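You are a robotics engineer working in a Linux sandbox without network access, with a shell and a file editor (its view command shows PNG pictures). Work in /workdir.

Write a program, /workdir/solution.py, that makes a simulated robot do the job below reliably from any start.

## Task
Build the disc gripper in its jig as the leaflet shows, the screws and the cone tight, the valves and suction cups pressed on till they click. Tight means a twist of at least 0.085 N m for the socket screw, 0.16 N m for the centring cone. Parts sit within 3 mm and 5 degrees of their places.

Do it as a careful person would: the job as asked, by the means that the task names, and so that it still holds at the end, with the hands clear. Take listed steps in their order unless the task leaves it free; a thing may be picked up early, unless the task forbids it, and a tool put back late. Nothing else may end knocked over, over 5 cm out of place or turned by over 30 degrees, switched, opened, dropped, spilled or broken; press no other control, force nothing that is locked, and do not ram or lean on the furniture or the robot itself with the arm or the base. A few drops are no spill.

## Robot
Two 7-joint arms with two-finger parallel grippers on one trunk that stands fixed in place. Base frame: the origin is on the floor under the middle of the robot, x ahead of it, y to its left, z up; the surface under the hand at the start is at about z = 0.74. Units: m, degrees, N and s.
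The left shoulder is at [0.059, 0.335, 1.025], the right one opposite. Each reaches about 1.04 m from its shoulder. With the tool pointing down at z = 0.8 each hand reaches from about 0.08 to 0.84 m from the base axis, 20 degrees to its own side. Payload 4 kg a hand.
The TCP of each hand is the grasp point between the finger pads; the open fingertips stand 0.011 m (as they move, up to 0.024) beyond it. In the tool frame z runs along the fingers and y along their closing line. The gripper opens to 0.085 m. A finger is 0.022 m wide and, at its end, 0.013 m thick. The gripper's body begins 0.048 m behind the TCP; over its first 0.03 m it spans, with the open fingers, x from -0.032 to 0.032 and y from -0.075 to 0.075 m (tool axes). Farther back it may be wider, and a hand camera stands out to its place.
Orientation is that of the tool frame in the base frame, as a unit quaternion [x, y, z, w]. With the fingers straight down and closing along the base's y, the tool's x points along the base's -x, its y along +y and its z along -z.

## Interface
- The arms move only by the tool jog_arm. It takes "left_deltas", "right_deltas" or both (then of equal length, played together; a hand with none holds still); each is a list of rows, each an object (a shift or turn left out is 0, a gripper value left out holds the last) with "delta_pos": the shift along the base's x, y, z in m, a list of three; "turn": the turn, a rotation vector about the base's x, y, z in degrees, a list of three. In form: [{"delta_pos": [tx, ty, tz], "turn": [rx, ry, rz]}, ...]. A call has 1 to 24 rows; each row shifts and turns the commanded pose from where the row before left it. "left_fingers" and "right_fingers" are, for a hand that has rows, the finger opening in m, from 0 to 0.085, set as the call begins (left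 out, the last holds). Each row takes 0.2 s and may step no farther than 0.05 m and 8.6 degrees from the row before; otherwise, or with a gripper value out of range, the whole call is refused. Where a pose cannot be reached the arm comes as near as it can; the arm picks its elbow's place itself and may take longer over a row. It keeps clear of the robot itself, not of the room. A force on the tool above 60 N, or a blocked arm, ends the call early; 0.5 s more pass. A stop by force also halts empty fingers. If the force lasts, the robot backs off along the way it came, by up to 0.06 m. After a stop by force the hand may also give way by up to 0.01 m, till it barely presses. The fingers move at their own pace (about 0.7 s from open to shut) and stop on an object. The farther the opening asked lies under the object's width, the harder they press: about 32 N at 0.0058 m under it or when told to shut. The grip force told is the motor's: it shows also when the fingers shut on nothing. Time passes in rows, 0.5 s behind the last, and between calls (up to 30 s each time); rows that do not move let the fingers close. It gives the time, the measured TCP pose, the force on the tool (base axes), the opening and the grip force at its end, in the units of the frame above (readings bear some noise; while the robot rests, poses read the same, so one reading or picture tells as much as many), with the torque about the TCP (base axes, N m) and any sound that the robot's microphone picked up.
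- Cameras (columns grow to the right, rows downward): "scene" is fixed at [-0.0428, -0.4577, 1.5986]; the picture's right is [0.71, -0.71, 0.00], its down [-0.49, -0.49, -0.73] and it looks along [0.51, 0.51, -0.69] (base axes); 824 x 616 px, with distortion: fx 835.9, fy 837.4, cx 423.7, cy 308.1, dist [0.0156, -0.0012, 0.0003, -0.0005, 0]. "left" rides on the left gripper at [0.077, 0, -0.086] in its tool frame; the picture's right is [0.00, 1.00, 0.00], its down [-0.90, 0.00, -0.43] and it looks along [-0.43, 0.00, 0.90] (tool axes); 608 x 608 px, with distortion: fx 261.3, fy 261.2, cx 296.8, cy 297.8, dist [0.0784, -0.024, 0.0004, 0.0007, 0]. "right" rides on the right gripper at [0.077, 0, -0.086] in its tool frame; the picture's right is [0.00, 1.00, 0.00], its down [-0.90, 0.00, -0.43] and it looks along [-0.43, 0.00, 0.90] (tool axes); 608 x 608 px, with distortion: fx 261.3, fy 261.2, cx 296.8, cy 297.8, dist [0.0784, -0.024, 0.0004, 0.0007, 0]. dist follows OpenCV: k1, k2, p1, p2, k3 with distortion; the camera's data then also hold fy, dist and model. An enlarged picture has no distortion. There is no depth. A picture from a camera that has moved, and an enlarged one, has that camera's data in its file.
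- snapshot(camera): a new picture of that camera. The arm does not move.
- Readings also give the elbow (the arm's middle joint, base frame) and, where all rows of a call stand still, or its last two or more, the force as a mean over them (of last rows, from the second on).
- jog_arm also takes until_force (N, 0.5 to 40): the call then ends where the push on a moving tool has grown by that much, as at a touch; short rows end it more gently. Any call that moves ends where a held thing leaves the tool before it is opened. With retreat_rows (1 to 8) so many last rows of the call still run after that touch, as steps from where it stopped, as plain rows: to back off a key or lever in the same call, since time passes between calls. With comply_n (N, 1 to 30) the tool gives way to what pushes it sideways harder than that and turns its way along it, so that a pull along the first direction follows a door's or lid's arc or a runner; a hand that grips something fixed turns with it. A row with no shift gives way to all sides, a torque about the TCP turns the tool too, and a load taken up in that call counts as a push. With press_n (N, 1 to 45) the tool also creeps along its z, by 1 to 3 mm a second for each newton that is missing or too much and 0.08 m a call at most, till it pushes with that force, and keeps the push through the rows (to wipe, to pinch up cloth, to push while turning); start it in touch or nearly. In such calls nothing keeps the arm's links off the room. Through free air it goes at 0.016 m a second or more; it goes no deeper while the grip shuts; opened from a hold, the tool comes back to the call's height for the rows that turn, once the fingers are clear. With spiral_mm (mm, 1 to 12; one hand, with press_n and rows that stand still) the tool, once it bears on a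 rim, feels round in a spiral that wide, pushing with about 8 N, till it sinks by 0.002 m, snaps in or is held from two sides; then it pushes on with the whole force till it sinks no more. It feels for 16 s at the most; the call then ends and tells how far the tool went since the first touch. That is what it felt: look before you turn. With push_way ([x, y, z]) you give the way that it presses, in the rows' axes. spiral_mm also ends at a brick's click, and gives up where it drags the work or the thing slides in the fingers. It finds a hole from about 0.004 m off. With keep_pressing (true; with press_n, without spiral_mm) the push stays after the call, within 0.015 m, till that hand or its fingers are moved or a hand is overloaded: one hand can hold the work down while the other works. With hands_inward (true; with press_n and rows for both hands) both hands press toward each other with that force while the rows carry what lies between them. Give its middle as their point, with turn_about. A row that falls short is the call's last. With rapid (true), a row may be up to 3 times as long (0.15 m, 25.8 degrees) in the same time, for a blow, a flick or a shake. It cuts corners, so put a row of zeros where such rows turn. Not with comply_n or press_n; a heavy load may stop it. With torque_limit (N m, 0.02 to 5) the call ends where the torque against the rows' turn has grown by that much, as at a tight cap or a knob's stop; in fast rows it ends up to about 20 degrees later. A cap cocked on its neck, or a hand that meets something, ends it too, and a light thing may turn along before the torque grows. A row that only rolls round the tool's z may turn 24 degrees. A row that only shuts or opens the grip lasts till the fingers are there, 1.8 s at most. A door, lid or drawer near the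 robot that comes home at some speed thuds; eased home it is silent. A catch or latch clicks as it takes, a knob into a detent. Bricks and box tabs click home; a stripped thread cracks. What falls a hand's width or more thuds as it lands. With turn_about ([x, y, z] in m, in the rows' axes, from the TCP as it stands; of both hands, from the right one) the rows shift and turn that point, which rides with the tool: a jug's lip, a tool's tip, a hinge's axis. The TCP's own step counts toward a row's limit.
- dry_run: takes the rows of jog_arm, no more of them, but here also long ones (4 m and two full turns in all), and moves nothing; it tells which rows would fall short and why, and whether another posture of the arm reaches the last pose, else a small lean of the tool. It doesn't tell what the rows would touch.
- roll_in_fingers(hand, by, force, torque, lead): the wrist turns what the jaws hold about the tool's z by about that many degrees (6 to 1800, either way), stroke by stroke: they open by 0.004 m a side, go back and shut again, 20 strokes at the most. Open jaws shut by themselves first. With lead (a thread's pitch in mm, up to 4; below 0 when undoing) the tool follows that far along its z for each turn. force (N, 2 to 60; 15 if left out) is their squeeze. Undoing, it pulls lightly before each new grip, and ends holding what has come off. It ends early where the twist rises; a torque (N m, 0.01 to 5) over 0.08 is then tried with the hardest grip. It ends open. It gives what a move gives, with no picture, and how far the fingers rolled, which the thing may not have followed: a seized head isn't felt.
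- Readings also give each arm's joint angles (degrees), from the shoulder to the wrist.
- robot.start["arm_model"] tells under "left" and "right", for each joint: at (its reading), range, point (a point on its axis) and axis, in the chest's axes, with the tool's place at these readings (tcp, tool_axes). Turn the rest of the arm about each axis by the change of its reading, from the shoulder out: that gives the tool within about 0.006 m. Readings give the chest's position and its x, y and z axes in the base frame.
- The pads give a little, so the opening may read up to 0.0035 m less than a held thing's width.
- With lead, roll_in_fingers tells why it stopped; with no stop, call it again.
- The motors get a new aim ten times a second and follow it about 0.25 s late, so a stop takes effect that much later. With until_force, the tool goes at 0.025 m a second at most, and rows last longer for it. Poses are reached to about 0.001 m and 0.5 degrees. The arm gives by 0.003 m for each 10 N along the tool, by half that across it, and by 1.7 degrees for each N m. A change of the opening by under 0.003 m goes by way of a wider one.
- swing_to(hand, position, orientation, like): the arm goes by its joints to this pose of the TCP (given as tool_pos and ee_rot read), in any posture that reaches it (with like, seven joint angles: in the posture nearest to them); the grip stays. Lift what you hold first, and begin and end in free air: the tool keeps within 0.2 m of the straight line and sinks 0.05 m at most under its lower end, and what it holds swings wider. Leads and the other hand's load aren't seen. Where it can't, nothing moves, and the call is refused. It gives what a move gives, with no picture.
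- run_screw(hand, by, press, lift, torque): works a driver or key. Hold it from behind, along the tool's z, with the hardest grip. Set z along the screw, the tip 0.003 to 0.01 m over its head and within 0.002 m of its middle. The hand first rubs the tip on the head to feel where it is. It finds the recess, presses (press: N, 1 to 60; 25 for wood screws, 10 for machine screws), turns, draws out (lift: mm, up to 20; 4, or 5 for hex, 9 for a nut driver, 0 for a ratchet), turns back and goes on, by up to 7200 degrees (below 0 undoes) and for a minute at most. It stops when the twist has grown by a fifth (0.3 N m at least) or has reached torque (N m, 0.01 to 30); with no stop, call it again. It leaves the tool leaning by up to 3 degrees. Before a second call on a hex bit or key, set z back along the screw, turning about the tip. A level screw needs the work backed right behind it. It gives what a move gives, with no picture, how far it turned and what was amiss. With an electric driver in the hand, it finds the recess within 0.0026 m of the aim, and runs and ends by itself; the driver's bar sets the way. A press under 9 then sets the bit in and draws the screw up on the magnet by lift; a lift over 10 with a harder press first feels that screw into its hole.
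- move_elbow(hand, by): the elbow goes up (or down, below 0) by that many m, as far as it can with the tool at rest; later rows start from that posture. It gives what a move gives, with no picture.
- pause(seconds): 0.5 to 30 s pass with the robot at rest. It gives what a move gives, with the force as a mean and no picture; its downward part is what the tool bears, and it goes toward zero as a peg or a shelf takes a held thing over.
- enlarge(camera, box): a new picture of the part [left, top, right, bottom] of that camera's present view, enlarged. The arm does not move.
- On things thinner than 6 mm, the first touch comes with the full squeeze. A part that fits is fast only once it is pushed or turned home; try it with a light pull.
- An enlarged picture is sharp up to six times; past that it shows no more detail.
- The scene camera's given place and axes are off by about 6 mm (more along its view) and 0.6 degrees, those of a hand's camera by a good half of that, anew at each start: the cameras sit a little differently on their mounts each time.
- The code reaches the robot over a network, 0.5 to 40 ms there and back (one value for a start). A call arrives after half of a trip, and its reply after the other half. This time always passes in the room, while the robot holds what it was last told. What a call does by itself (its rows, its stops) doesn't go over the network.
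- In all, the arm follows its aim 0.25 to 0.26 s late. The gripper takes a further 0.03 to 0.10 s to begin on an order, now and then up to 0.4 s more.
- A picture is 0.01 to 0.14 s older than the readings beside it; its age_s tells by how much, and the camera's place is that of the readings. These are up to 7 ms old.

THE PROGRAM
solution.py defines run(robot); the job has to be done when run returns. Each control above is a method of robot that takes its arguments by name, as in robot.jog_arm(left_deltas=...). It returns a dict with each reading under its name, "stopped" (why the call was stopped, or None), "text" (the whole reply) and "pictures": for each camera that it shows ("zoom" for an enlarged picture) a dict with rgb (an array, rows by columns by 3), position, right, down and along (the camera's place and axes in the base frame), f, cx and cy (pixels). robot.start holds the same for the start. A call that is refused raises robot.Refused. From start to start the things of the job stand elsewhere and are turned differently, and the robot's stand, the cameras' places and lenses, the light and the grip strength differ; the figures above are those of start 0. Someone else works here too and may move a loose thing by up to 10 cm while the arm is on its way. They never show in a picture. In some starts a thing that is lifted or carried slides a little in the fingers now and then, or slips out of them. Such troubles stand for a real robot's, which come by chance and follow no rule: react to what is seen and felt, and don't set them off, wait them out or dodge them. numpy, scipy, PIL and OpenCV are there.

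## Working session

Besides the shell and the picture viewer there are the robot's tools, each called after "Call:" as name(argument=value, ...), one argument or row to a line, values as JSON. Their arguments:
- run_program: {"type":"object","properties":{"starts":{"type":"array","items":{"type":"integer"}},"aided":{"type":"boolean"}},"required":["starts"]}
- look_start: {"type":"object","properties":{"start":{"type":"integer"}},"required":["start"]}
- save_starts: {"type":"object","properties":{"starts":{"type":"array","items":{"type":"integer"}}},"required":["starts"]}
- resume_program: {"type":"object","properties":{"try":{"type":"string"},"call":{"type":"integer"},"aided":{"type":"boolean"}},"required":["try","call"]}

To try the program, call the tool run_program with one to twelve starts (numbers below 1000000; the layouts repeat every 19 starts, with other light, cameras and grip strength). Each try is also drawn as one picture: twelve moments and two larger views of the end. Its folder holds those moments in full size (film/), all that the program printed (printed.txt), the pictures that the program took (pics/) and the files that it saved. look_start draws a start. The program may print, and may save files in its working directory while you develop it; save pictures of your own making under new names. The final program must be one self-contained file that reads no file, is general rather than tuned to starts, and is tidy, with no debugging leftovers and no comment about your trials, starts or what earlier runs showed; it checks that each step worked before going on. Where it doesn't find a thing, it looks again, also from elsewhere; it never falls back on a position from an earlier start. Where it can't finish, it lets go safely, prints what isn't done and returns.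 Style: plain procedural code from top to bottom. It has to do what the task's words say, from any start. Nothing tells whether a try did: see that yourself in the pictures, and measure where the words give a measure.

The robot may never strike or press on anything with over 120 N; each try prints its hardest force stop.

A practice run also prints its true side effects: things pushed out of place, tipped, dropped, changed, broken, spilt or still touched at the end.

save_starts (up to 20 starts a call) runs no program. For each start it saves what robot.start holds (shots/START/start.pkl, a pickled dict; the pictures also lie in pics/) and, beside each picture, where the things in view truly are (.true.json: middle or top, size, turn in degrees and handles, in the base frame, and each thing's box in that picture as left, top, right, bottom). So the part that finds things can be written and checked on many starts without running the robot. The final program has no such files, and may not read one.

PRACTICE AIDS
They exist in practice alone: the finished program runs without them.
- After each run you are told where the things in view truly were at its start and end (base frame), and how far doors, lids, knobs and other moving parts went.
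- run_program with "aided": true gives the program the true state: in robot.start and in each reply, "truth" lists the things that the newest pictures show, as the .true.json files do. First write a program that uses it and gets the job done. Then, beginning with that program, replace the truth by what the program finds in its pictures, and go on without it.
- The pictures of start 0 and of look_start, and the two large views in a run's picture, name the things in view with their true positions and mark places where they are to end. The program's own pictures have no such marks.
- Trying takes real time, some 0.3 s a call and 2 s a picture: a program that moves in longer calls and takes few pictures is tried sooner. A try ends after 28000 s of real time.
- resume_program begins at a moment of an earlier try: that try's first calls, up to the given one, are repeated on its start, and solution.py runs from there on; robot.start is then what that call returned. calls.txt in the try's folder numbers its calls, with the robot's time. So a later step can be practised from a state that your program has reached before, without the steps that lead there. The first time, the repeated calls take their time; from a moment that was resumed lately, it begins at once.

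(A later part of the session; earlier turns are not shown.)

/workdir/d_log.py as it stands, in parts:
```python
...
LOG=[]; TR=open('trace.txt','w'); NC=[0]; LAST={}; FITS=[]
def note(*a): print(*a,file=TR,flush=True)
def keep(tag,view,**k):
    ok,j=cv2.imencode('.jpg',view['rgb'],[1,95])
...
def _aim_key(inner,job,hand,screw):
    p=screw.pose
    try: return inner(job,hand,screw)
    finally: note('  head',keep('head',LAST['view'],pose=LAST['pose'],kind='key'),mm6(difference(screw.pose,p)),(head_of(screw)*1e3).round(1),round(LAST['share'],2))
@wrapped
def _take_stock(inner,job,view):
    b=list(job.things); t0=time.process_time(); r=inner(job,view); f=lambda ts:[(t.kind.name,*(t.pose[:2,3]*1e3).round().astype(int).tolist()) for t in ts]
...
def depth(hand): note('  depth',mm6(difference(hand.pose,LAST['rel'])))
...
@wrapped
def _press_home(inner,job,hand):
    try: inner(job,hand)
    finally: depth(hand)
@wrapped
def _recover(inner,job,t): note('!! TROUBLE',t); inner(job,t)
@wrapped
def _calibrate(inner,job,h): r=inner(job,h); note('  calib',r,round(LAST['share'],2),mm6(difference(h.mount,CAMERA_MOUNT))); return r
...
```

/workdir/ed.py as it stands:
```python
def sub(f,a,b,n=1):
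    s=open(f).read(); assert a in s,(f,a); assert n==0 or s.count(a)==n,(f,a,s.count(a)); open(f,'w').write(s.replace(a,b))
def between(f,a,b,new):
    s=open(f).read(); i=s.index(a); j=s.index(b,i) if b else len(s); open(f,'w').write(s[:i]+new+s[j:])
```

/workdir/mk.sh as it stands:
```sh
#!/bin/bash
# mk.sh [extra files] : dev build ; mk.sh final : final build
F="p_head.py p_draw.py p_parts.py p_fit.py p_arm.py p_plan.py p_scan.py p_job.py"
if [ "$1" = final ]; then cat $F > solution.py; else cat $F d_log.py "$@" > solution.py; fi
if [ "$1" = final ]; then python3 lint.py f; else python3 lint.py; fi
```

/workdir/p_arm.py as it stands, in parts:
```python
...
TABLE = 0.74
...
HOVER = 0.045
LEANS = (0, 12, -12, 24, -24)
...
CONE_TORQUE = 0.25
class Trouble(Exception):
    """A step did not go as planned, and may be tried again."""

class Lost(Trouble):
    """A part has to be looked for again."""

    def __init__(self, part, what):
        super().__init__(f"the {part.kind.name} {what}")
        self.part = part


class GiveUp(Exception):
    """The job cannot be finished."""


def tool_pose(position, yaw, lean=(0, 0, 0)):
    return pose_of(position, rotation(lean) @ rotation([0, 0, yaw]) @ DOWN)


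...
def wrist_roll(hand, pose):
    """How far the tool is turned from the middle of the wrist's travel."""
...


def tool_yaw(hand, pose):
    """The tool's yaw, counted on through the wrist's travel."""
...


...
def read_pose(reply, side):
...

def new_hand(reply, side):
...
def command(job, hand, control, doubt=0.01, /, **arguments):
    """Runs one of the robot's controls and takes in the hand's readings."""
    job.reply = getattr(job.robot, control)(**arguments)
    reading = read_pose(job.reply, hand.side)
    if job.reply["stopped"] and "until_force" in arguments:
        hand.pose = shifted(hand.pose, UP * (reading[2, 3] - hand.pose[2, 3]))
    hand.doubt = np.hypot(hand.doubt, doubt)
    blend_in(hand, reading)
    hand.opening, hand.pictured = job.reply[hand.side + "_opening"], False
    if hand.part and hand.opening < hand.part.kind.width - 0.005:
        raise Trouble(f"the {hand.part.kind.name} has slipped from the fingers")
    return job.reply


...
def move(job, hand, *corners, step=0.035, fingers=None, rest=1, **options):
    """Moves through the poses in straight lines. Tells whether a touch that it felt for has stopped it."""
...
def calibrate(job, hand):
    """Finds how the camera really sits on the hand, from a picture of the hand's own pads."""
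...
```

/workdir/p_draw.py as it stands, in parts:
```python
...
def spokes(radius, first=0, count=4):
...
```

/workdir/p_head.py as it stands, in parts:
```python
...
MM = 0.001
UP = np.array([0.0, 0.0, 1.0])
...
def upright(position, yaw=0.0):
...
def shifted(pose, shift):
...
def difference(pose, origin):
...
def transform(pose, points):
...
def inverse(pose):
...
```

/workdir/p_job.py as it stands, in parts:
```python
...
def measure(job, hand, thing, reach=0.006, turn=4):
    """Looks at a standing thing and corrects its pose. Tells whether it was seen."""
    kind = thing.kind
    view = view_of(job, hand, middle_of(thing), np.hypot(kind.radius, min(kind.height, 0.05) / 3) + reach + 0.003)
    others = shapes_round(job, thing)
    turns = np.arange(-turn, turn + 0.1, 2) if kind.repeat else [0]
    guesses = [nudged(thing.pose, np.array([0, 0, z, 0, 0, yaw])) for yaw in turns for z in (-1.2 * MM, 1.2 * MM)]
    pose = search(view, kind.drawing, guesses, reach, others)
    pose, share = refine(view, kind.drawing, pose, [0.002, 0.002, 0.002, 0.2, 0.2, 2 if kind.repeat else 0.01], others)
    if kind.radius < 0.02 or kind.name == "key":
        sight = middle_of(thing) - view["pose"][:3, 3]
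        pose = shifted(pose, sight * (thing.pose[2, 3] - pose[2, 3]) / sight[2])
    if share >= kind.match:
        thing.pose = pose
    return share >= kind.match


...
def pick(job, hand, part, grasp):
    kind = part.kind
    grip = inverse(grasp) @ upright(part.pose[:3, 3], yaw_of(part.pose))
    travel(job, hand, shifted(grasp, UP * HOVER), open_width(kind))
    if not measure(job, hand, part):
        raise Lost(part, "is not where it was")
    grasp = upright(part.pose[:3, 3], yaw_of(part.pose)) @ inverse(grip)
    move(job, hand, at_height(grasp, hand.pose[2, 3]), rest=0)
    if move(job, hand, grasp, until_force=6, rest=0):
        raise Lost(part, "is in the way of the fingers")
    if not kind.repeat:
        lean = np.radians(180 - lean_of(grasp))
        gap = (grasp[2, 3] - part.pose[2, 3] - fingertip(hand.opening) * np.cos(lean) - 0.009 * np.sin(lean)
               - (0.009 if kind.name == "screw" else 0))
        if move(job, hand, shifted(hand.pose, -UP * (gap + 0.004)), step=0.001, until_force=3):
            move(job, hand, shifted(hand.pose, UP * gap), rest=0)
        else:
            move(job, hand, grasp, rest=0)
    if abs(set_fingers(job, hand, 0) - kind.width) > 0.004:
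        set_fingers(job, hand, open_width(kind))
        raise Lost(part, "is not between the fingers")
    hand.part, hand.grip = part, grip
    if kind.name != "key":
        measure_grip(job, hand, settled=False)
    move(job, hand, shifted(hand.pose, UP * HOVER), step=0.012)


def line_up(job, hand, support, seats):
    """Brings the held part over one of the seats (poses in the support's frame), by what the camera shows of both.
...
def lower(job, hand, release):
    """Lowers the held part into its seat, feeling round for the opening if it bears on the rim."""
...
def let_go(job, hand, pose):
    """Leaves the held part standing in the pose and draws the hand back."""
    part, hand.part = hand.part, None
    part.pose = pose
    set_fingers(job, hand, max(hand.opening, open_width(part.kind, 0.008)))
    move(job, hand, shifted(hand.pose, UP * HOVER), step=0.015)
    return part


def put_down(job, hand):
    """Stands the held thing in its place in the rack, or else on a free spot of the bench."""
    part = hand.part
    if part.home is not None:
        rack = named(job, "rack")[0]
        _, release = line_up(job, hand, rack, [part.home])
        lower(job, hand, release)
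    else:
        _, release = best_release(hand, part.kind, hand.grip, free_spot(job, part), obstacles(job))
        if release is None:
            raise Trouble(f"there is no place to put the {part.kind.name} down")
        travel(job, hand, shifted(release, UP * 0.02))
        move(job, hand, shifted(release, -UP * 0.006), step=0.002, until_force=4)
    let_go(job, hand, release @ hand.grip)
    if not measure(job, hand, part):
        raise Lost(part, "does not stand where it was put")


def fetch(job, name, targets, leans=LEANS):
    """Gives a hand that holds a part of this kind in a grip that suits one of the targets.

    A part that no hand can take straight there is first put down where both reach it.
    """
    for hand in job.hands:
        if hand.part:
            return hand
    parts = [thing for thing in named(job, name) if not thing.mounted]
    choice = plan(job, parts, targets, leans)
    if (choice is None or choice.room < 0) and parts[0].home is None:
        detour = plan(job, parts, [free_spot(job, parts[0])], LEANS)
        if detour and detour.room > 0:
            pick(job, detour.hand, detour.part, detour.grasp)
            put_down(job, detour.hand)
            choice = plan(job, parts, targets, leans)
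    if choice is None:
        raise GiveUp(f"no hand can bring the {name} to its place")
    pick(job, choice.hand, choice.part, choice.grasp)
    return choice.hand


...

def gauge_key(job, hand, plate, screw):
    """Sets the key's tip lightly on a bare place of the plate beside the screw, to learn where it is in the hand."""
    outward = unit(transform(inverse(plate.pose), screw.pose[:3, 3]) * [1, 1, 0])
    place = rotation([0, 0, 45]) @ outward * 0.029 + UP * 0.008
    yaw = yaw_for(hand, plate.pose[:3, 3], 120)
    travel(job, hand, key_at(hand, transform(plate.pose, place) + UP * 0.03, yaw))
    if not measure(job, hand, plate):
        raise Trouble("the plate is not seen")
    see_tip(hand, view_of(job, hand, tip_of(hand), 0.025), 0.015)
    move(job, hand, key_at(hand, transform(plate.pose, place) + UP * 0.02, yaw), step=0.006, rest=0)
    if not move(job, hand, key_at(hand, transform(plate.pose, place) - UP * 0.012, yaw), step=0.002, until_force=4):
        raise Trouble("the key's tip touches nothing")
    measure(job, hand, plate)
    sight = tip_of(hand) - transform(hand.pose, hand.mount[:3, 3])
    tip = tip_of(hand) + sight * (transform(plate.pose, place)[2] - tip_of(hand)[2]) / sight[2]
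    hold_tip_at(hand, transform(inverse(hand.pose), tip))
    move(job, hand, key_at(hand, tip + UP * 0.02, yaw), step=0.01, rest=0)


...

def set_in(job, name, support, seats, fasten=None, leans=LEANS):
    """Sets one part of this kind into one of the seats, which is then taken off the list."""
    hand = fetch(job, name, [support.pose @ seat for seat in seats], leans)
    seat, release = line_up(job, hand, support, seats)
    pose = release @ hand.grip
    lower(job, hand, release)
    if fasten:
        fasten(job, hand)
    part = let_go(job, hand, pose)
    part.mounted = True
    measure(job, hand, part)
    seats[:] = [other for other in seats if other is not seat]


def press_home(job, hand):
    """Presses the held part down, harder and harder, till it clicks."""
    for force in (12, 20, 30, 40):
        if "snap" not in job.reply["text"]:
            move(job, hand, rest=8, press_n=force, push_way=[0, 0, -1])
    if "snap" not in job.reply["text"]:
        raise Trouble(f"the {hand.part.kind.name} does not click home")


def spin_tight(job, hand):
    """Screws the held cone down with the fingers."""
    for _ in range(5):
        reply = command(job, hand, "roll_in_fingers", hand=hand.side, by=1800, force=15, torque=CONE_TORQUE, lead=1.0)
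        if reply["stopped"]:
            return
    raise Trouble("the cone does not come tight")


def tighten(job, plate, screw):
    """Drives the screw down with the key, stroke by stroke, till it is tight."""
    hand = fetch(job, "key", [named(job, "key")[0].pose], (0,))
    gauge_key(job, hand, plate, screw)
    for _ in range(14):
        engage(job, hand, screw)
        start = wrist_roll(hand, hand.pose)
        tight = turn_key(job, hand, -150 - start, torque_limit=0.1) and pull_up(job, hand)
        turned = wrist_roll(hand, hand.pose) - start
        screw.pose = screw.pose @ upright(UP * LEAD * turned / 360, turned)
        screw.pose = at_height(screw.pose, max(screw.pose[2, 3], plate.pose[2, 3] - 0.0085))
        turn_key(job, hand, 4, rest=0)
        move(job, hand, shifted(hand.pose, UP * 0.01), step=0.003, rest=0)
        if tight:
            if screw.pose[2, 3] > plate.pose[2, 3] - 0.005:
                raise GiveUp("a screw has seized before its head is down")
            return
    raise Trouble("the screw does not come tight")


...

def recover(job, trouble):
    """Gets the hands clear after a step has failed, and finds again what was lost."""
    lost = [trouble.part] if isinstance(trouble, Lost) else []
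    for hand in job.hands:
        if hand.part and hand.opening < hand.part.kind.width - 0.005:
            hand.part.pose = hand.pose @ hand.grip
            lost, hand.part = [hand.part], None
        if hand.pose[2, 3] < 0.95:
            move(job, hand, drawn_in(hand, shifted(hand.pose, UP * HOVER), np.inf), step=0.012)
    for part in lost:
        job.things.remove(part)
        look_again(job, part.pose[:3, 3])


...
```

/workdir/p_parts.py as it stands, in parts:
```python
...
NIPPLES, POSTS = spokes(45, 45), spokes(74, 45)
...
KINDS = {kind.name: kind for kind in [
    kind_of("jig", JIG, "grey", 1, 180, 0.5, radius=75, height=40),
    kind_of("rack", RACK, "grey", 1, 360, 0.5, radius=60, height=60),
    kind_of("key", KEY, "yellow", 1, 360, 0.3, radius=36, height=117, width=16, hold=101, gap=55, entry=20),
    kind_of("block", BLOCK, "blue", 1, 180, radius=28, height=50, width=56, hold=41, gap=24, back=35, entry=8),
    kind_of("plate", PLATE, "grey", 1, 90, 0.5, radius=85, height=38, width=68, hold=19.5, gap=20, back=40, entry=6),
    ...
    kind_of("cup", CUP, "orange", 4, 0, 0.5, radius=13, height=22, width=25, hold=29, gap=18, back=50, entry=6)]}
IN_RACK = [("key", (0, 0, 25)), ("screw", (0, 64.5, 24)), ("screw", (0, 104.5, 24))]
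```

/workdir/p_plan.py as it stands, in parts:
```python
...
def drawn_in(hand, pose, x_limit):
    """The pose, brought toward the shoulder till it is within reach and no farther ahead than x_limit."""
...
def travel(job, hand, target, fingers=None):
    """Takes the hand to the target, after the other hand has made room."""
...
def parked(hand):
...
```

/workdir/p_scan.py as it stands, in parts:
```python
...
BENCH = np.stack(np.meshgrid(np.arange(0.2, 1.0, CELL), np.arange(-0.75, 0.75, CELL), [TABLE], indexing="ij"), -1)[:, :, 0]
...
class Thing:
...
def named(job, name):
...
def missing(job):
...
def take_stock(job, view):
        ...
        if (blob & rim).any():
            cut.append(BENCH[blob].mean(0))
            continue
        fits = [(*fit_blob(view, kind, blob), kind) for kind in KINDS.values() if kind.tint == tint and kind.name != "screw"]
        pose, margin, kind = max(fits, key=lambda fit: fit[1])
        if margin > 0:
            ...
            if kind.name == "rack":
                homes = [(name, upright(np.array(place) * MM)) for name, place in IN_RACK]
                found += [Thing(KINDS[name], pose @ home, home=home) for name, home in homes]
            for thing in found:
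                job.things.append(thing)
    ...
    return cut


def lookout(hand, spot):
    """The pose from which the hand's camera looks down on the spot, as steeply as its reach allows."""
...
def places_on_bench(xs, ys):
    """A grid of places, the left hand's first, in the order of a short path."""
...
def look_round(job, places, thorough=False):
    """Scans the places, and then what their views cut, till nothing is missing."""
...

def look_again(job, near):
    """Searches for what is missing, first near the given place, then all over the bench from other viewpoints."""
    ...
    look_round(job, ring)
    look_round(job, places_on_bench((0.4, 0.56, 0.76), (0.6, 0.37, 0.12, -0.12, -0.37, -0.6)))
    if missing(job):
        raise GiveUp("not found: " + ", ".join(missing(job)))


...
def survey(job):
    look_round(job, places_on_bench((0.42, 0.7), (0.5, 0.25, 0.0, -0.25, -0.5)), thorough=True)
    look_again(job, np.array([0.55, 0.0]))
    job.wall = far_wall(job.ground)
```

```bash
cd /workdir && python3 - <<'E'
from ed import *
between('p_arm.py','class Lost','class GiveUp','')
between('p_arm.py','    job.reply = getattr','    reading = read_pose','''    try:
        job.reply = getattr(job.robot, control)(**arguments)
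    except job.robot.Refused as refusal:
        hand.pose = read_pose(job.reply, hand.side)
        raise Trouble(f"the robot refused a move: {refusal}")
''')
sub('p_arm.py','''        raise Trouble(f"the {hand.part.kind.name} has slipped from the fingers")
    return job.reply
''','''        part, hand.part = hand.part, None
        part.pose = hand.pose @ hand.grip
        raise lost(job, part, "has slipped from the fingers")
    return job.reply
''')
sub('p_arm.py','def tool_pose(','''def lost(job, part, what):
    """Strikes the part off the list of known things, so that it is looked for again. Gives the trouble to raise."""
    job.things.remove(part)
    job.last_seen = part.pose[:3, 3]
    return Trouble(f"the {part.kind.name} {what}")


def tool_pose(''')
sub('p_job.py','raise Lost(part, ','raise lost(job, part, ',0)
# rack
sub('p_parts.py','''IN_RACK = [("key", (0, 0, 25)), ("screw", (0, 64.5, 24)), ("screw", (0, 104.5, 24))]''','''IN_RACK = [("key", upright([0, 0, 0.025])), ("screw", upright([0, 0.0645, 0.024])), ("screw", upright([0, 0.1045, 0.024]))]''')
between('p_scan.py','''                homes = [''','''            for thing in found''','''                found += [Thing(KINDS[name], pose @ home, home=home) for name, home in IN_RACK]
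''')
between('p_scan.py','def look_again','    look_round(job, places_on_bench((0.4, 0.56','''def look_in_rack(job, rack):
    """Looks whether a missing screw or key stands in its place in the rack."""
    for name, home in IN_RACK:
        thing = Thing(KINDS[name], rack.pose @ home, home=home)
        if name in missing(job) and not any(other.home is home for other in job.things):
            hand = job.hands[0 if thing.pose[1, 3] >= 0 else 1]
            travel(job, hand, lookout(hand, thing.pose[:3, 3] * [1, 1, 0] + UP * TABLE))
            if measure(job, hand, thing):
                job.things.append(thing)


def look_again(job):
    """Searches for what is missing, first where it was last seen, then all over the bench from other viewpoints."""
    for rack in named(job, "rack"):
        look_in_rack(job, rack)
    look_round(job, job.last_seen[:2] + np.vstack([(0, 0), spokes(0.13, 45)]))
''')
sub('p_scan.py','look_again(job, np.array([0.55, 0.0]))','look_again(job)')
between('p_job.py','def set_in','def press_home','''def check_seated(job, hand, part):
    """Makes sure that a part that was let go stands where it was put, if need be by a look from elsewhere."""
    place = part.pose
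    for turn in (0, 50, -50):
        if turn:
            yaw = tool_yaw(hand, hand.pose) - np.sign(wrist_roll(hand, hand.pose)) * 50
            travel(job, hand, drawn_in(hand, tool_pose(hand.pose[:3, 3] + UP * 0.015, yaw), np.inf))
        if measure(job, hand, part) and np.linalg.norm(part.pose[:3, 3] - place[:3, 3]) < 0.005:
            return
        part.pose = place
    raise lost(job, part, "does not stand where it was put")


def set_in(job, name, support, seats, fasten=None, leans=LEANS):
    """Sets one part of this kind into one of the seats, which is then taken off the list."""
    hand = fetch(job, name, [support.pose @ seat for seat in seats], leans)
    seat, release = line_up(job, hand, support, seats)
    pose = release @ hand.grip
    lower(job, hand, release)
    if fasten:
        fasten(job, hand, release)
    part = let_go(job, hand, pose)
    check_seated(job, hand, part)
    part.mounted = True
    seats[:] = [other for other in seats if other is not seat]


''')
sub('p_job.py','for turn in (0, 50, -50):\n        if turn:','for attempt in range(3):\n        if attempt:')
sub('p_job.py','def press_home(job, hand):','def press_home(job, hand, release):')
between('p_job.py','def spin_tight','def tighten','''def spin_tight(job, hand, release):
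    """Screws the held cone down with the fingers."""
    for _ in range(5):
        reply = command(job, hand, "roll_in_fingers", hand=hand.side, by=1800, force=15, torque=CONE_TORQUE, lead=1.0)
        if "torque" in (reply["stopped"] or ""):
            if hand.pose[2, 3] > release[2, 3] + 0.004:
                raise GiveUp("the cone has seized before it is down")
            return
    raise GiveUp("the cone does not come tight")


''')
sub('p_job.py','''    gauge_key(job, hand, plate, screw)
    for _ in range(14):''','''    gauge_key(job, hand, plate, screw)
    if hand.grip[2, 3] > 0.114:
        put_down(job, hand)
        raise Trouble("the key needs a fresh grip")
    for _ in range(14):''')
between('p_job.py','    let_go(job, hand, release @ hand.grip)','def fetch','''    check_seated(job, hand, let_go(job, hand, release @ hand.grip))


''')
between('p_job.py','def recover',None,'''def lift_clear(job):
    for hand in job.hands:
        if hand.pose[2, 3] < 0.95:
            move(job, hand, shifted(hand.pose, UP * 0.02), drawn_in(hand, shifted(hand.pose, UP * HOVER), np.inf), step=0.012)


def insist(job, step, *arguments):
    """Runs a step. After a mishap it gets the hands clear, finds again what was lost, and runs the step again."""
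    for attempt in range(10):
        try:
            if attempt:
                lift_clear(job)
                look_again(job)
            return step(job, *arguments)
        except Trouble as trouble:
            print(f"Trying again, as {trouble}.")
    raise GiveUp("a step keeps failing")


def fill(job, name, support, places, height, fasten=None, leans=LEANS):
    seats = [upright(np.r_[place, height] * MM) for place in places]
    while seats:
        insist(job, set_in, name, named(job, support)[0], seats, fasten, leans)


def get_ready(job):
    for hand in job.hands:
        move(job, hand, parked(hand), fingers=0.03)
        calibrate(job, hand)
    survey(job)


def mount_screws(job):
    block, plate = named(job, "block")[0], named(job, "plate")[0]
    threads = transform(inverse(plate.pose) @ block.pose, [(-0.019, 0, 0), (0.019, 0, 0)])[:, :2] / MM
    fill(job, "screw", "plate", [min(spokes(19), key=lambda at: np.linalg.norm(at - thread)) for thread in threads], -1.7)
    for screw in named(job, "screw"):
        insist(job, tighten, plate, screw)
    insist(job, return_key, plate)


def stand_down(job):
    """Puts down whatever a hand still holds, and parks both hands."""
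    for hand in job.hands:
        for _ in range(3):
            try:
                lift_clear(job)
                if hand.part:
                    put_down(job, hand)
                travel(job, hand, parked(hand))
                break
            except Trouble as trouble:
                print(f"While clearing the hands, {trouble}.")


STEPS = [
    ("find the parts", lambda job: insist(job, get_ready)),
    ("set the block into the jig", lambda job: insist(job, set_in, "block", named(job, "jig")[0], [upright(UP * 0.025, 90)])),
    ("set the plate on the block", lambda job: fill(job, "plate", "block", [(0, 0)], 38)),
    ("screw the plate down and put the key back", mount_screws),
    ("screw the cone on", lambda job: fill(job, "cone", "plate", [(0, 0)], 8, spin_tight, (0,))),
    ("press the valves on", lambda job: fill(job, "valve", "plate", NIPPLES, 8, press_home)),
    ("set the springs on the posts", lambda job: fill(job, "spring", "plate", POSTS, 8)),
    ("press the cups on", lambda job: fill(job, "cup", "plate", POSTS, 30, press_home))]


def run(robot):
    job = SimpleNamespace(robot=robot, reply=robot.start, things=[], wall=np.zeros((0, 3)),
                          ground=np.zeros(BENCH.shape[:2], bool), last_seen=np.array([0.55, 0, TABLE]),
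                          hands=[new_hand(robot.start, side) for side in ("left", "right")])
    for done, (_, step) in enumerate(STEPS):
        try:
            step(job)
        except GiveUp as reason:
            print(f"Stopped, as {reason}. Still to do: " + "; ".join(what for what, _ in STEPS[done:]) + ".")
            break
    stand_down(job)
''')
sub('p_scan.py','raise GiveUp("not found: " + ", ".join(missing(job)))','raise GiveUp("these are not found: " + ", ".join(missing(job)))')
sub('d_log.py','''def _press_home(inner,job,hand):
    try: inner(job,hand)
    finally: depth(hand)
@wrapped
def _recover(inner,job,t): note('!! TROUBLE',t); inner(job,t)
''','''def _press_home(inner,job,hand,r):
    try: inner(job,hand,r)
    finally: depth(hand)
@wrapped
def _spin_tight(inner,job,hand,r):
    try: inner(job,hand,r)
    finally: depth(hand)
Trouble.__init__=lambda s,m:(Exception.__init__(s,m),note('!! TROUBLE',m))[0]
''')
sub('d_log.py',"def note(*a): print(*a,file=TR,flush=True)","def note(*a): print(*a,file=TR,flush=True)\nSTATE=None")
sub('d_log.py',"round(LAST['share'],2))\n@wrapped\ndef _take_stock","round(max(f[1] for f in FITS[-9:]),2))\n@wrapped\ndef _take_stock")
sub('d_log.py',"keep('head',LAST['view'],pose=LAST['pose'],kind='key')","keep('head',LAST['view'],pose=screw.pose,kind='key')")
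print('edited')
E
grep -n "roll" runs/024_start7/trace.txt | cut -c1-330; grep -A1 "roll" runs/024_start7/trace.txt | tail -2 | cut -c1-120;  grep -B2 "roll" runs/024_start7/trace.txt | head -2 | cut -c1-120; ./mk.sh
```

```text
edited
419:#378 943.6 l roll {'force': 15, 'torque': 0.25} [617.5 -77.8 851.6] y-31 e [-0.  0.  0.] F [0.1, -0.6, 0.4] T [0.02, -0.02, -0.03] o 0.0549 0.1 ['fingers rolled: 810.0', 'strokes: 6']
420:#379 1009.1 l roll {'force': 15, 'torque': 0.25} [617.7 -77.8 852.5] y116 e [0. 0. 0.] F [-0.3, 0.7, 0.6] T [0.01, 0.0, 0.01] o 0.0549 0.0 ['fingers rolled: 621.0', 'strokes: 6', 'stopped: the twist at the wrist rose to the torque asked for']
#379 1009.1 l roll {'force': 15, 'torque': 0.25} [617.7 -77.8 852.5] y116 e [0. 0. 0.] F [-0.3, 0.7, 0.6] T [0.01, 0.0, 
#380 1010.6 l jog_ {'left_fingers': 0.0549} [617.7 -77.8 852.5] y116 e [0. 0. 0.] F [0.7, 0.7, 1.0] T [-0.05, -0.02, 0.0
#377 881.9 l jog_ {'until_force': 4} [618.8 -78.6 851.1] y59 e [-0.2 -0.4  0. ] F [0.4, -1.2, -0.2] T [0.02, -0.01, 0.02
  depth [ 0.   0.   4.4  0.   0.  -0. ]
build ok
```

```bash
cd /workdir && python3 - <<'E'
from ed import *
between('p_job.py','def spin_tight','def tighten','''def spin_tight(job, hand):
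    """Screws the held cone down with the fingers."""
    for _ in range(6):
        reply = command(job, hand, "roll_in_fingers", hand=hand.side, by=1800, force=15, torque=CONE_TORQUE, lead=1.0)
        if "torque" in (reply["stopped"] or ""):
            return
    let_go(job, hand, hand.pose @ hand.grip)
    raise GiveUp("the cone does not come tight")


''')
sub('p_job.py','def press_home(job, hand, release):','def press_home(job, hand):')
sub('p_job.py','fasten(job, hand, release)','fasten(job, hand)')
sub('d_log.py','(inner,job,hand,r):\n    try: inner(job,hand,r)\n    finally: depth(hand)\n@wrapped\ndef _spin_tight(inner,job,hand,r):\n    try: inner(job,hand,r)','(inner,job,hand):\n    try: inner(job,hand)')
sub('p_job.py','if kind.radius < 0.02 or kind.name == "key":','if kind.radius < 0.015 or kind.name == "key":')
sub('p_job.py','''        if measure(job, hand, part) and np.linalg.norm(part.pose[:3, 3] - place[:3, 3]) < 0.005:
            return
''','''        if measure(job, hand, part) and (np.abs(difference(part.pose, place)[:3]) < [0.005, 0.005, 0.003]).all():
            return
''')
print('edited')
E
./mk.sh
```

```text
edited
build ok
```

Call:
run_program(
  starts=[39,41,42,44,46,47],
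)

```text
start 39: the program ran to its end; ended at 730 s after 274 calls; force stops 0; side effects: grip key is still touched; picture: runs/025_start39/film.png
truly, at the start (base frame, m): wrist block middle [0.541, 0.095, 0.765], turned -26.0 degrees; cross plate middle [0.559, 0.342, 0.759], turned -81.0 degrees; coil spring middle [0.652, -0.447, 0.751], turned -53.0 degrees; coil spring middle [0.523, -0.369, 0.751], turned -37.0 degrees; coil spring middle [0.611, -0.133, 0.751], turned -3.0 degrees; coil spring middle [0.523, -0.15, 0.751], turned 147.0 degrees; socket screw middle [0.688, -0.22, 0.775], turned -90.0 degrees; socket screw middle [0.688, -0.26, 0.775], turned -90.0 degrees; centring cone middle [0.715, 0.002, 0.764], turned 151.0 degrees; red air valve middle [0.463, 0.057, 0.752], turned 48.0 degrees; red air valve middle [0.45, 0.11, 0.752], turned -50.0 degrees; red air valve middle [0.611, 0.043, 0.752], turned -166.0 degrees; red air valve middle [0.686, 0.07, 0.752], turned 94.0 degrees; suction cup middle [0.591, -0.192, 0.751], turned -81.0 degrees; suction cup middle [0.471, -0.153, 0.751], turned 91.0 degrees; suction cup middle [0.656, -0.079, 0.751], turned 69.0 degrees
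truly, at the end (base frame, m): wrist block middle [0.568, -0.029, 0.79], turned -90.0 degrees; cross plate middle [0.568, -0.029, 0.822], turned -179.0 degrees; coil spring middle [0.652, -0.447, 0.751], turned -53.0 degrees; coil spring middle [0.523, -0.369, 0.751], turned -37.0 degrees; coil spring middle [0.611, -0.133, 0.751], turned -3.0 degrees; coil spring middle [0.523, -0.15, 0.751], turned 147.0 degrees; socket screw middle [0.568, -0.048, 0.811], turned 120.0 degrees; socket screw middle [0.568, -0.01, 0.806], turned -87.0 degrees; centring cone middle [0.715, 0.002, 0.764], turned 151.0 degrees; red air valve middle [0.463, 0.057, 0.752], turned 48.0 degrees; red air valve middle [0.45, 0.11, 0.752], turned -50.0 degrees; red air valve middle [0.611, 0.043, 0.752], turned -166.0 degrees; red air valve middle [0.686, 0.07, 0.752], turned 94.0 degrees; suction cup middle [0.591, -0.192, 0.751], turned -81.0 degrees; suction cup middle [0.471, -0.153, 0.751], turned 91.0 degrees; suction cup middle [0.656, -0.079, 0.751], turned 69.0 degrees
Trying again, as the key has shifted in the fingers.
Trying again, as the key has shifted in the fingers.
Trying again, as the key has shifted in the fingers.
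Trying again, as the key needs a fresh grip.
Trying again, as the key's tip is not seen.
Trying again, as the key's tip is not seen.
Trying again, as the key's tip is not seen.
Trying again, as the key's tip is not seen.
Trying again, as the key's tip is not seen.
Trying again, as the key's tip is not seen.
Stopped, as a step keeps failing. Still to do: screw the plate down and put the key back; screw the cone on; press the valves on; set the springs on the posts; press the cups on.
While clearing the hands, the right arm does not reach [ 0.69 -0.33  0.92].
While clearing the hands, the right arm does not reach [ 0.69 -0.33  0.92].
While clearing the hands, the key does not go in.

start 41: the program ran to its end; ended at 1439 s after 555 calls; force stops 0; side effects: none; picture: runs/025_start41/film.png
truly, at the start (base frame, m): wrist block middle [0.636, -0.101, 0.765], turned 17.0 degrees; cross plate middle [0.611, 0.221, 0.759], turned 91.0 degrees; coil spring middle [0.727, -0.108, 0.751], turned -129.0 degrees; coil spring middle [0.634, -0.19, 0.751], turned -137.0 degrees; coil spring middle [0.62, -0.282, 0.751], turned 90.0 degrees; coil spring middle [0.518, -0.47, 0.751], turned 159.0 degrees; socket screw middle [0.688, -0.27, 0.775], turned -90.0 degrees; socket screw middle [0.688, -0.31, 0.775], turned -90.0 degrees; centring cone middle [0.545, -0.16, 0.764], turned 80.0 degrees; red air valve middle [0.505, 0.233, 0.752], turned -22.0 degrees; red air valve middle [0.613, 0.121, 0.752], turned 45.0 degrees; red air valve middle [0.461, 0.174, 0.752], turned 143.0 degrees; red air valve middle [0.469, 0.013, 0.752], turned 133.0 degrees; suction cup middle [0.509, -0.404, 0.751], turned -101.0 degrees; suction cup middle [0.496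, -0.237, 0.751], turned 41.0 degrees; suction cup middle [0.6, 0.024, 0.751], turned 81.0 degrees
truly, at the end (base frame, m): wrist block middle [0.568, -0.079, 0.79], turned 90.0 degrees; cross plate middle [0.568, -0.079, 0.822], turned 90.0 degrees; coil spring middle [0.62, -0.131, 0.821], turned -124.0 degrees; coil spring middle [0.62, -0.028, 0.821], turned 103.0 degrees; coil spring middle [0.516, -0.131, 0.821], turned 6.0 degrees; coil spring middle [0.516, -0.027, 0.821], turned 157.0 degrees; socket screw middle [0.568, -0.06, 0.805], turned -82.0 degrees; socket screw middle [0.568, -0.098, 0.805], turned -162.0 degrees; centring cone middle [0.568, -0.079, 0.835], turned -55.0 degrees; red air valve middle [0.6, -0.048, 0.823], turned -169.0 degrees; red air valve middle [0.536, -0.048, 0.823], turned 13.0 degrees; red air valve middle [0.6, -0.111, 0.823], turned -68.0 degrees; red air valve middle [0.536, -0.111, 0.823], turned 40.0 degrees; suction cup middle [0.516, -0.027, 0.844], turned 80.0 degrees; suction cup middle [0.62, -0.132, 0.844], turned -48.0 degrees; suction cup middle [0.515, -0.132, 0.844], turned 65.0 degrees
Trying again, as the spring is not where it was.

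start 42: the program ran to its end; ended at 473 s after 216 calls; force stops 0; side effects: none; picture: runs/025_start42/film.png
truly, at the start (base frame, m): wrist block middle [0.411, 0.078, 0.765], turned -28.0 degrees; cross plate middle [0.623, 0.282, 0.759], turned -56.0 degrees; coil spring middle [0.681, -0.062, 0.751], turned -60.0 degrees; coil spring middle [0.476, -0.1, 0.751], turned 105.0 degrees; coil spring middle [0.442, -0.216, 0.751], turned 129.0 degrees; coil spring middle [0.435, -0.14, 0.751], turned -48.0 degrees; socket screw middle [0.638, -0.12, 0.775], turned -90.0 degrees; socket screw middle [0.638, -0.16, 0.775], turned -90.0 degrees; centring cone middle [0.693, 0.039, 0.764], turned 132.0 degrees; red air valve middle [0.474, 0.321, 0.752], turned -25.0 degrees; red air valve middle [0.6, 0.415, 0.752], turned 132.0 degrees; red air valve middle [0.416, 0.254, 0.752], turned 92.0 degrees; red air valve middle [0.582, 0.152, 0.752], turned 89.0 degrees; suction cup middle [0.701, -0.208, 0.751], turned 1.0 degrees; suction cup middle [0.527, -0.234, 0.751], turned 34.0 degrees; suction cup middle [0.386, -0.185, 0.751], turned -137.0 degrees
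truly, at the end (base frame, m): wrist block middle [0.518, 0.07, 0.79], turned -91.0 degrees; cross plate middle [0.518, 0.07, 0.822], turned -92.0 degrees; coil spring middle [0.681, -0.062, 0.751], turned -60.0 degrees; coil spring middle [0.476, -0.1, 0.751], turned 105.0 degrees; coil spring middle [0.442, -0.216, 0.751], turned 129.0 degrees; coil spring middle [0.435, -0.14, 0.751], turned -48.0 degrees; socket screw middle [0.518, 0.051, 0.811], turned -80.0 degrees; socket screw middle [0.701, 0.208, 0.744], turned -86.0 degrees; centring cone middle [0.693, 0.039, 0.764], turned 132.0 degrees; red air valve middle [0.474, 0.321, 0.752], turned -25.0 degrees; red air valve middle [0.6, 0.415, 0.752], turned 132.0 degrees; red air valve middle [0.416, 0.254, 0.752], turned 92.0 degrees; red air valve middle [0.582, 0.152, 0.752], turned 89.0 degrees; suction cup middle [0.701, -0.208, 0.751], turned 1.0 degrees; suction cup middle [0.527, -0.234, 0.751], turned 34.0 degrees; suction cup middle [0.386, -0.185, 0.751], turned -137.0 degrees
Trying again, as the screw's head is not seen.
Trying again, as the screw's head is not seen.
Trying again, as the screw's head is not seen.
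Trying again, as the screw's head is not seen.
Trying again, as the screw's head is not seen.
Trying again, as the screw's head is not seen.
Trying again, as the screw's head is not seen.
Trying again, as the screw's head is not seen.
Trying again, as the screw's head is not seen.
Trying again, as the screw's head is not seen.
Stopped, as a step keeps failing. Still to do: screw the plate down and put the key back; screw the cone on; press the valves on; set the springs on the posts; press the cups on.

start 44: the program ran to its end; ended at 441 s after 179 calls; force stops 0; side effects: grip key is still touched; picture: runs/025_start44/film.png
truly, at the start (base frame, m): wrist block middle [0.392, 0.127, 0.765], turned -81.0 degrees; cross plate middle [0.536, 0.253, 0.759], turned 117.0 degrees; coil spring middle [0.581, 0.095, 0.751], turned -134.0 degrees; coil spring middle [0.444, -0.174, 0.751], turned -148.0 degrees; coil spring middle [0.516, -0.412, 0.751], turned 97.0 degrees; coil spring middle [0.534, -0.366, 0.751], turned -72.0 degrees; socket screw middle [0.588, -0.17, 0.775], turned -90.0 degrees; socket screw middle [0.588, -0.21, 0.775], turned -90.0 degrees; centring cone middle [0.39, 0.276, 0.764], turned 115.0 degrees; red air valve middle [0.375, 0.362, 0.752], turned -93.0 degrees; red air valve middle [0.379, 0.217, 0.752], turned 74.0 degrees; red air valve middle [0.35, 0.459, 0.752], turned -18.0 degrees; red air valve middle [0.531, 0.107, 0.752], turned -101.0 degrees; suction cup middle [0.536, -0.08, 0.751], turned -60.0 degrees; suction cup middle [0.47, -0.097, 0.751], turned -168.0 degrees; suction cup middle [0.617, 0.041, 0.751], turned -39.0 degrees
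truly, at the end (base frame, m): wrist block middle [0.468, 0.02, 0.79], turned -91.0 degrees; cross plate middle [0.468, 0.02, 0.822], turned 88.0 degrees; coil spring middle [0.581, 0.095, 0.751], turned -134.0 degrees; coil spring middle [0.444, -0.174, 0.751], turned -148.0 degrees; coil spring middle [0.516, -0.412, 0.751], turned 97.0 degrees; coil spring middle [0.534, -0.366, 0.751], turned -72.0 degrees; socket screw middle [0.468, 0.001, 0.811], turned -87.0 degrees; socket screw middle [0.468, 0.039, 0.811], turned 48.0 degrees; centring cone middle [0.39, 0.276, 0.764], turned 115.0 degrees; red air valve middle [0.375, 0.362, 0.752], turned -93.0 degrees; red air valve middle [0.379, 0.217, 0.752], turned 74.0 degrees; red air valve middle [0.35, 0.459, 0.752], turned -18.0 degrees; red air valve middle [0.531, 0.107, 0.752], turned -101.0 degrees; suction cup middle [0.536, -0.08, 0.751], turned -60.0 degrees; suction cup middle [0.47, -0.097, 0.751], turned -168.0 degrees; suction cup middle [0.617, 0.041, 0.751], turned -39.0 degrees
Trying again, as the plate has slipped from the fingers.
Trying again, as the key's tip is not seen.
Trying again, as the key's tip is not seen.
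Trying again, as the key's tip is not seen.
Trying again, as the key's tip is not seen.
Trying again, as the key's tip is not seen.
Trying again, as the key's tip is not seen.
Trying again, as the key's tip is not seen.
Trying again, as the key's tip is not seen.
Trying again, as the key's tip is not seen.
Trying again, as the key's tip is not seen.
Stopped, as a step keeps failing. Still to do: screw the plate down and put the key back; screw the cone on; press the valves on; set the springs on the posts; press the cups on.
While clearing the hands, the key does not go in.
While clearing the hands, the key does not go in.
While clearing the hands, the key does not go in.

start 46: the program ran to its end; ended at 304 s after 150 calls; force stops 0; side effects: none; picture: runs/025_start46/film.png
truly, at the start (base frame, m): wrist block middle [0.573, 0.141, 0.765], turned -123.0 degrees; cross plate middle [0.616, 0.287, 0.759], turned -5.0 degrees; coil spring middle [0.621, -0.044, 0.751], turned 31.0 degrees; coil spring middle [0.499, -0.14, 0.751], turned 61.0 degrees; coil spring middle [0.442, -0.1, 0.751], turned -104.0 degrees; coil spring middle [0.382, -0.122, 0.751], turned 56.0 degrees; socket screw middle [0.638, -0.17, 0.775], turned -90.0 degrees; socket screw middle [0.638, -0.21, 0.775], turned -90.0 degrees; centring cone middle [0.62, -0.093, 0.764], turned 106.0 degrees; red air valve middle [0.38, 0.309, 0.752], turned 74.0 degrees; red air valve middle [0.524, 0.307, 0.752], turned -90.0 degrees; red air valve middle [0.387, 0.379, 0.752], turned 84.0 degrees; red air valve middle [0.684, 0.014, 0.752], turned 54.0 degrees; suction cup middle [0.399, 0.106, 0.751], turned -151.0 degrees; suction cup middle [0.426, -0.276, 0.751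], turned 124.0 degrees; suction cup middle [0.616, 0.06, 0.751], turned -141.0 degrees
truly, at the end (base frame, m): wrist block middle [0.518, 0.02, 0.79], turned -90.0 degrees; cross plate middle [0.518, 0.02, 0.822], turned -90.0 degrees; coil spring middle [0.621, -0.044, 0.751], turned 31.0 degrees; coil spring middle [0.499, -0.14, 0.751], turned 61.0 degrees; coil spring middle [0.442, -0.1, 0.751], turned -104.0 degrees; coil spring middle [0.382, -0.122, 0.751], turned 56.0 degrees; socket screw middle [0.517, -0.024, 0.776], turned 137.0 degrees; socket screw middle [0.638, -0.21, 0.775], turned -90.0 degrees; centring cone middle [0.62, -0.093, 0.764], turned 106.0 degrees; red air valve middle [0.38, 0.309, 0.752], turned 74.0 degrees; red air valve middle [0.524, 0.307, 0.752], turned -90.0 degrees; red air valve middle [0.387, 0.379, 0.752], turned 84.0 degrees; red air valve middle [0.684, 0.014, 0.752], turned 54.0 degrees; suction cup middle [0.399, 0.106, 0.751], turned -151.0 degrees; suction cup middle [0.426, -0.276, 0.751], turned 124.0 degrees; suction cup middle [0.616, 0.06, 0.751], turned -141.0 degrees
Trying again, as the screw does not stand where it was put.
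Stopped, as these are not found: screw. Still to do: screw the plate down and put the key back; screw the cone on; press the valves on; set the springs on the posts; press the cups on.

start 47: the program ran to its end; ended at 291 s after 146 calls; force stops 0; side effects: none; picture: runs/025_start47/film.png
truly, at the start (base frame, m): wrist block middle [0.47, 0.16, 0.765], turned -58.0 degrees; cross plate middle [0.6, 0.16, 0.759], turned -175.0 degrees; coil spring middle [0.513, -0.075, 0.751], turned -128.0 degrees; coil spring middle [0.779, -0.054, 0.751], turned -105.0 degrees; coil spring middle [0.461, -0.269, 0.751], turned -101.0 degrees; coil spring middle [0.728, -0.072, 0.751], turned -91.0 degrees; socket screw middle [0.688, -0.22, 0.775], turned -90.0 degrees; socket screw middle [0.688, -0.26, 0.775], turned -90.0 degrees; centring cone middle [0.531, -0.192, 0.764], turned -137.0 degrees; red air valve middle [0.459, 0.28, 0.752], turned -74.0 degrees; red air valve middle [0.606, 0.436, 0.752], turned 7.0 degrees; red air valve middle [0.504, 0.339, 0.752], turned 69.0 degrees; red air valve middle [0.648, 0.301, 0.752], turned -165.0 degrees; suction cup middle [0.635, -0.091, 0.751], turned 93.0 degrees; suction cup middle [0.729, -0.127, 0.751], turned 7.0 degrees; suction cup middle [0.462, -0.06, 0.751], turned 105.0 degrees
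truly, at the end (base frame, m): wrist block middle [0.568, -0.03, 0.79], turned -90.0 degrees; cross plate middle [0.569, -0.031, 0.822], turned 180.0 degrees; coil spring middle [0.513, -0.075, 0.751], turned -128.0 degrees; coil spring middle [0.779, -0.054, 0.751], turned -105.0 degrees; coil spring middle [0.461, -0.269, 0.751], turned -101.0 degrees; coil spring middle [0.728, -0.072, 0.751], turned -91.0 degrees; socket screw middle [0.567, -0.053, 0.816], turned 107.0 degrees; socket screw middle [0.688, -0.26, 0.775], turned -90.0 degrees; centring cone middle [0.531, -0.192, 0.764], turned -137.0 degrees; red air valve middle [0.459, 0.28, 0.752], turned -74.0 degrees; red air valve middle [0.606, 0.436, 0.752], turned 7.0 degrees; red air valve middle [0.504, 0.339, 0.752], turned 69.0 degrees; red air valve middle [0.648, 0.301, 0.752], turned -165.0 degrees; suction cup middle [0.635, -0.091, 0.751], turned 93.0 degrees; suction cup middle [0.729, -0.127, 0.751], turned 7.0 degrees; suction cup middle [0.462, -0.06, 0.751], turned 105.0 degrees
Trying again, as the screw does not stand where it was put.
Stopped, as these are not found: screw. Still to do: screw the plate down and put the key back; screw the cone on; press the valves on; set the springs on the posts; press the cups on.
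```

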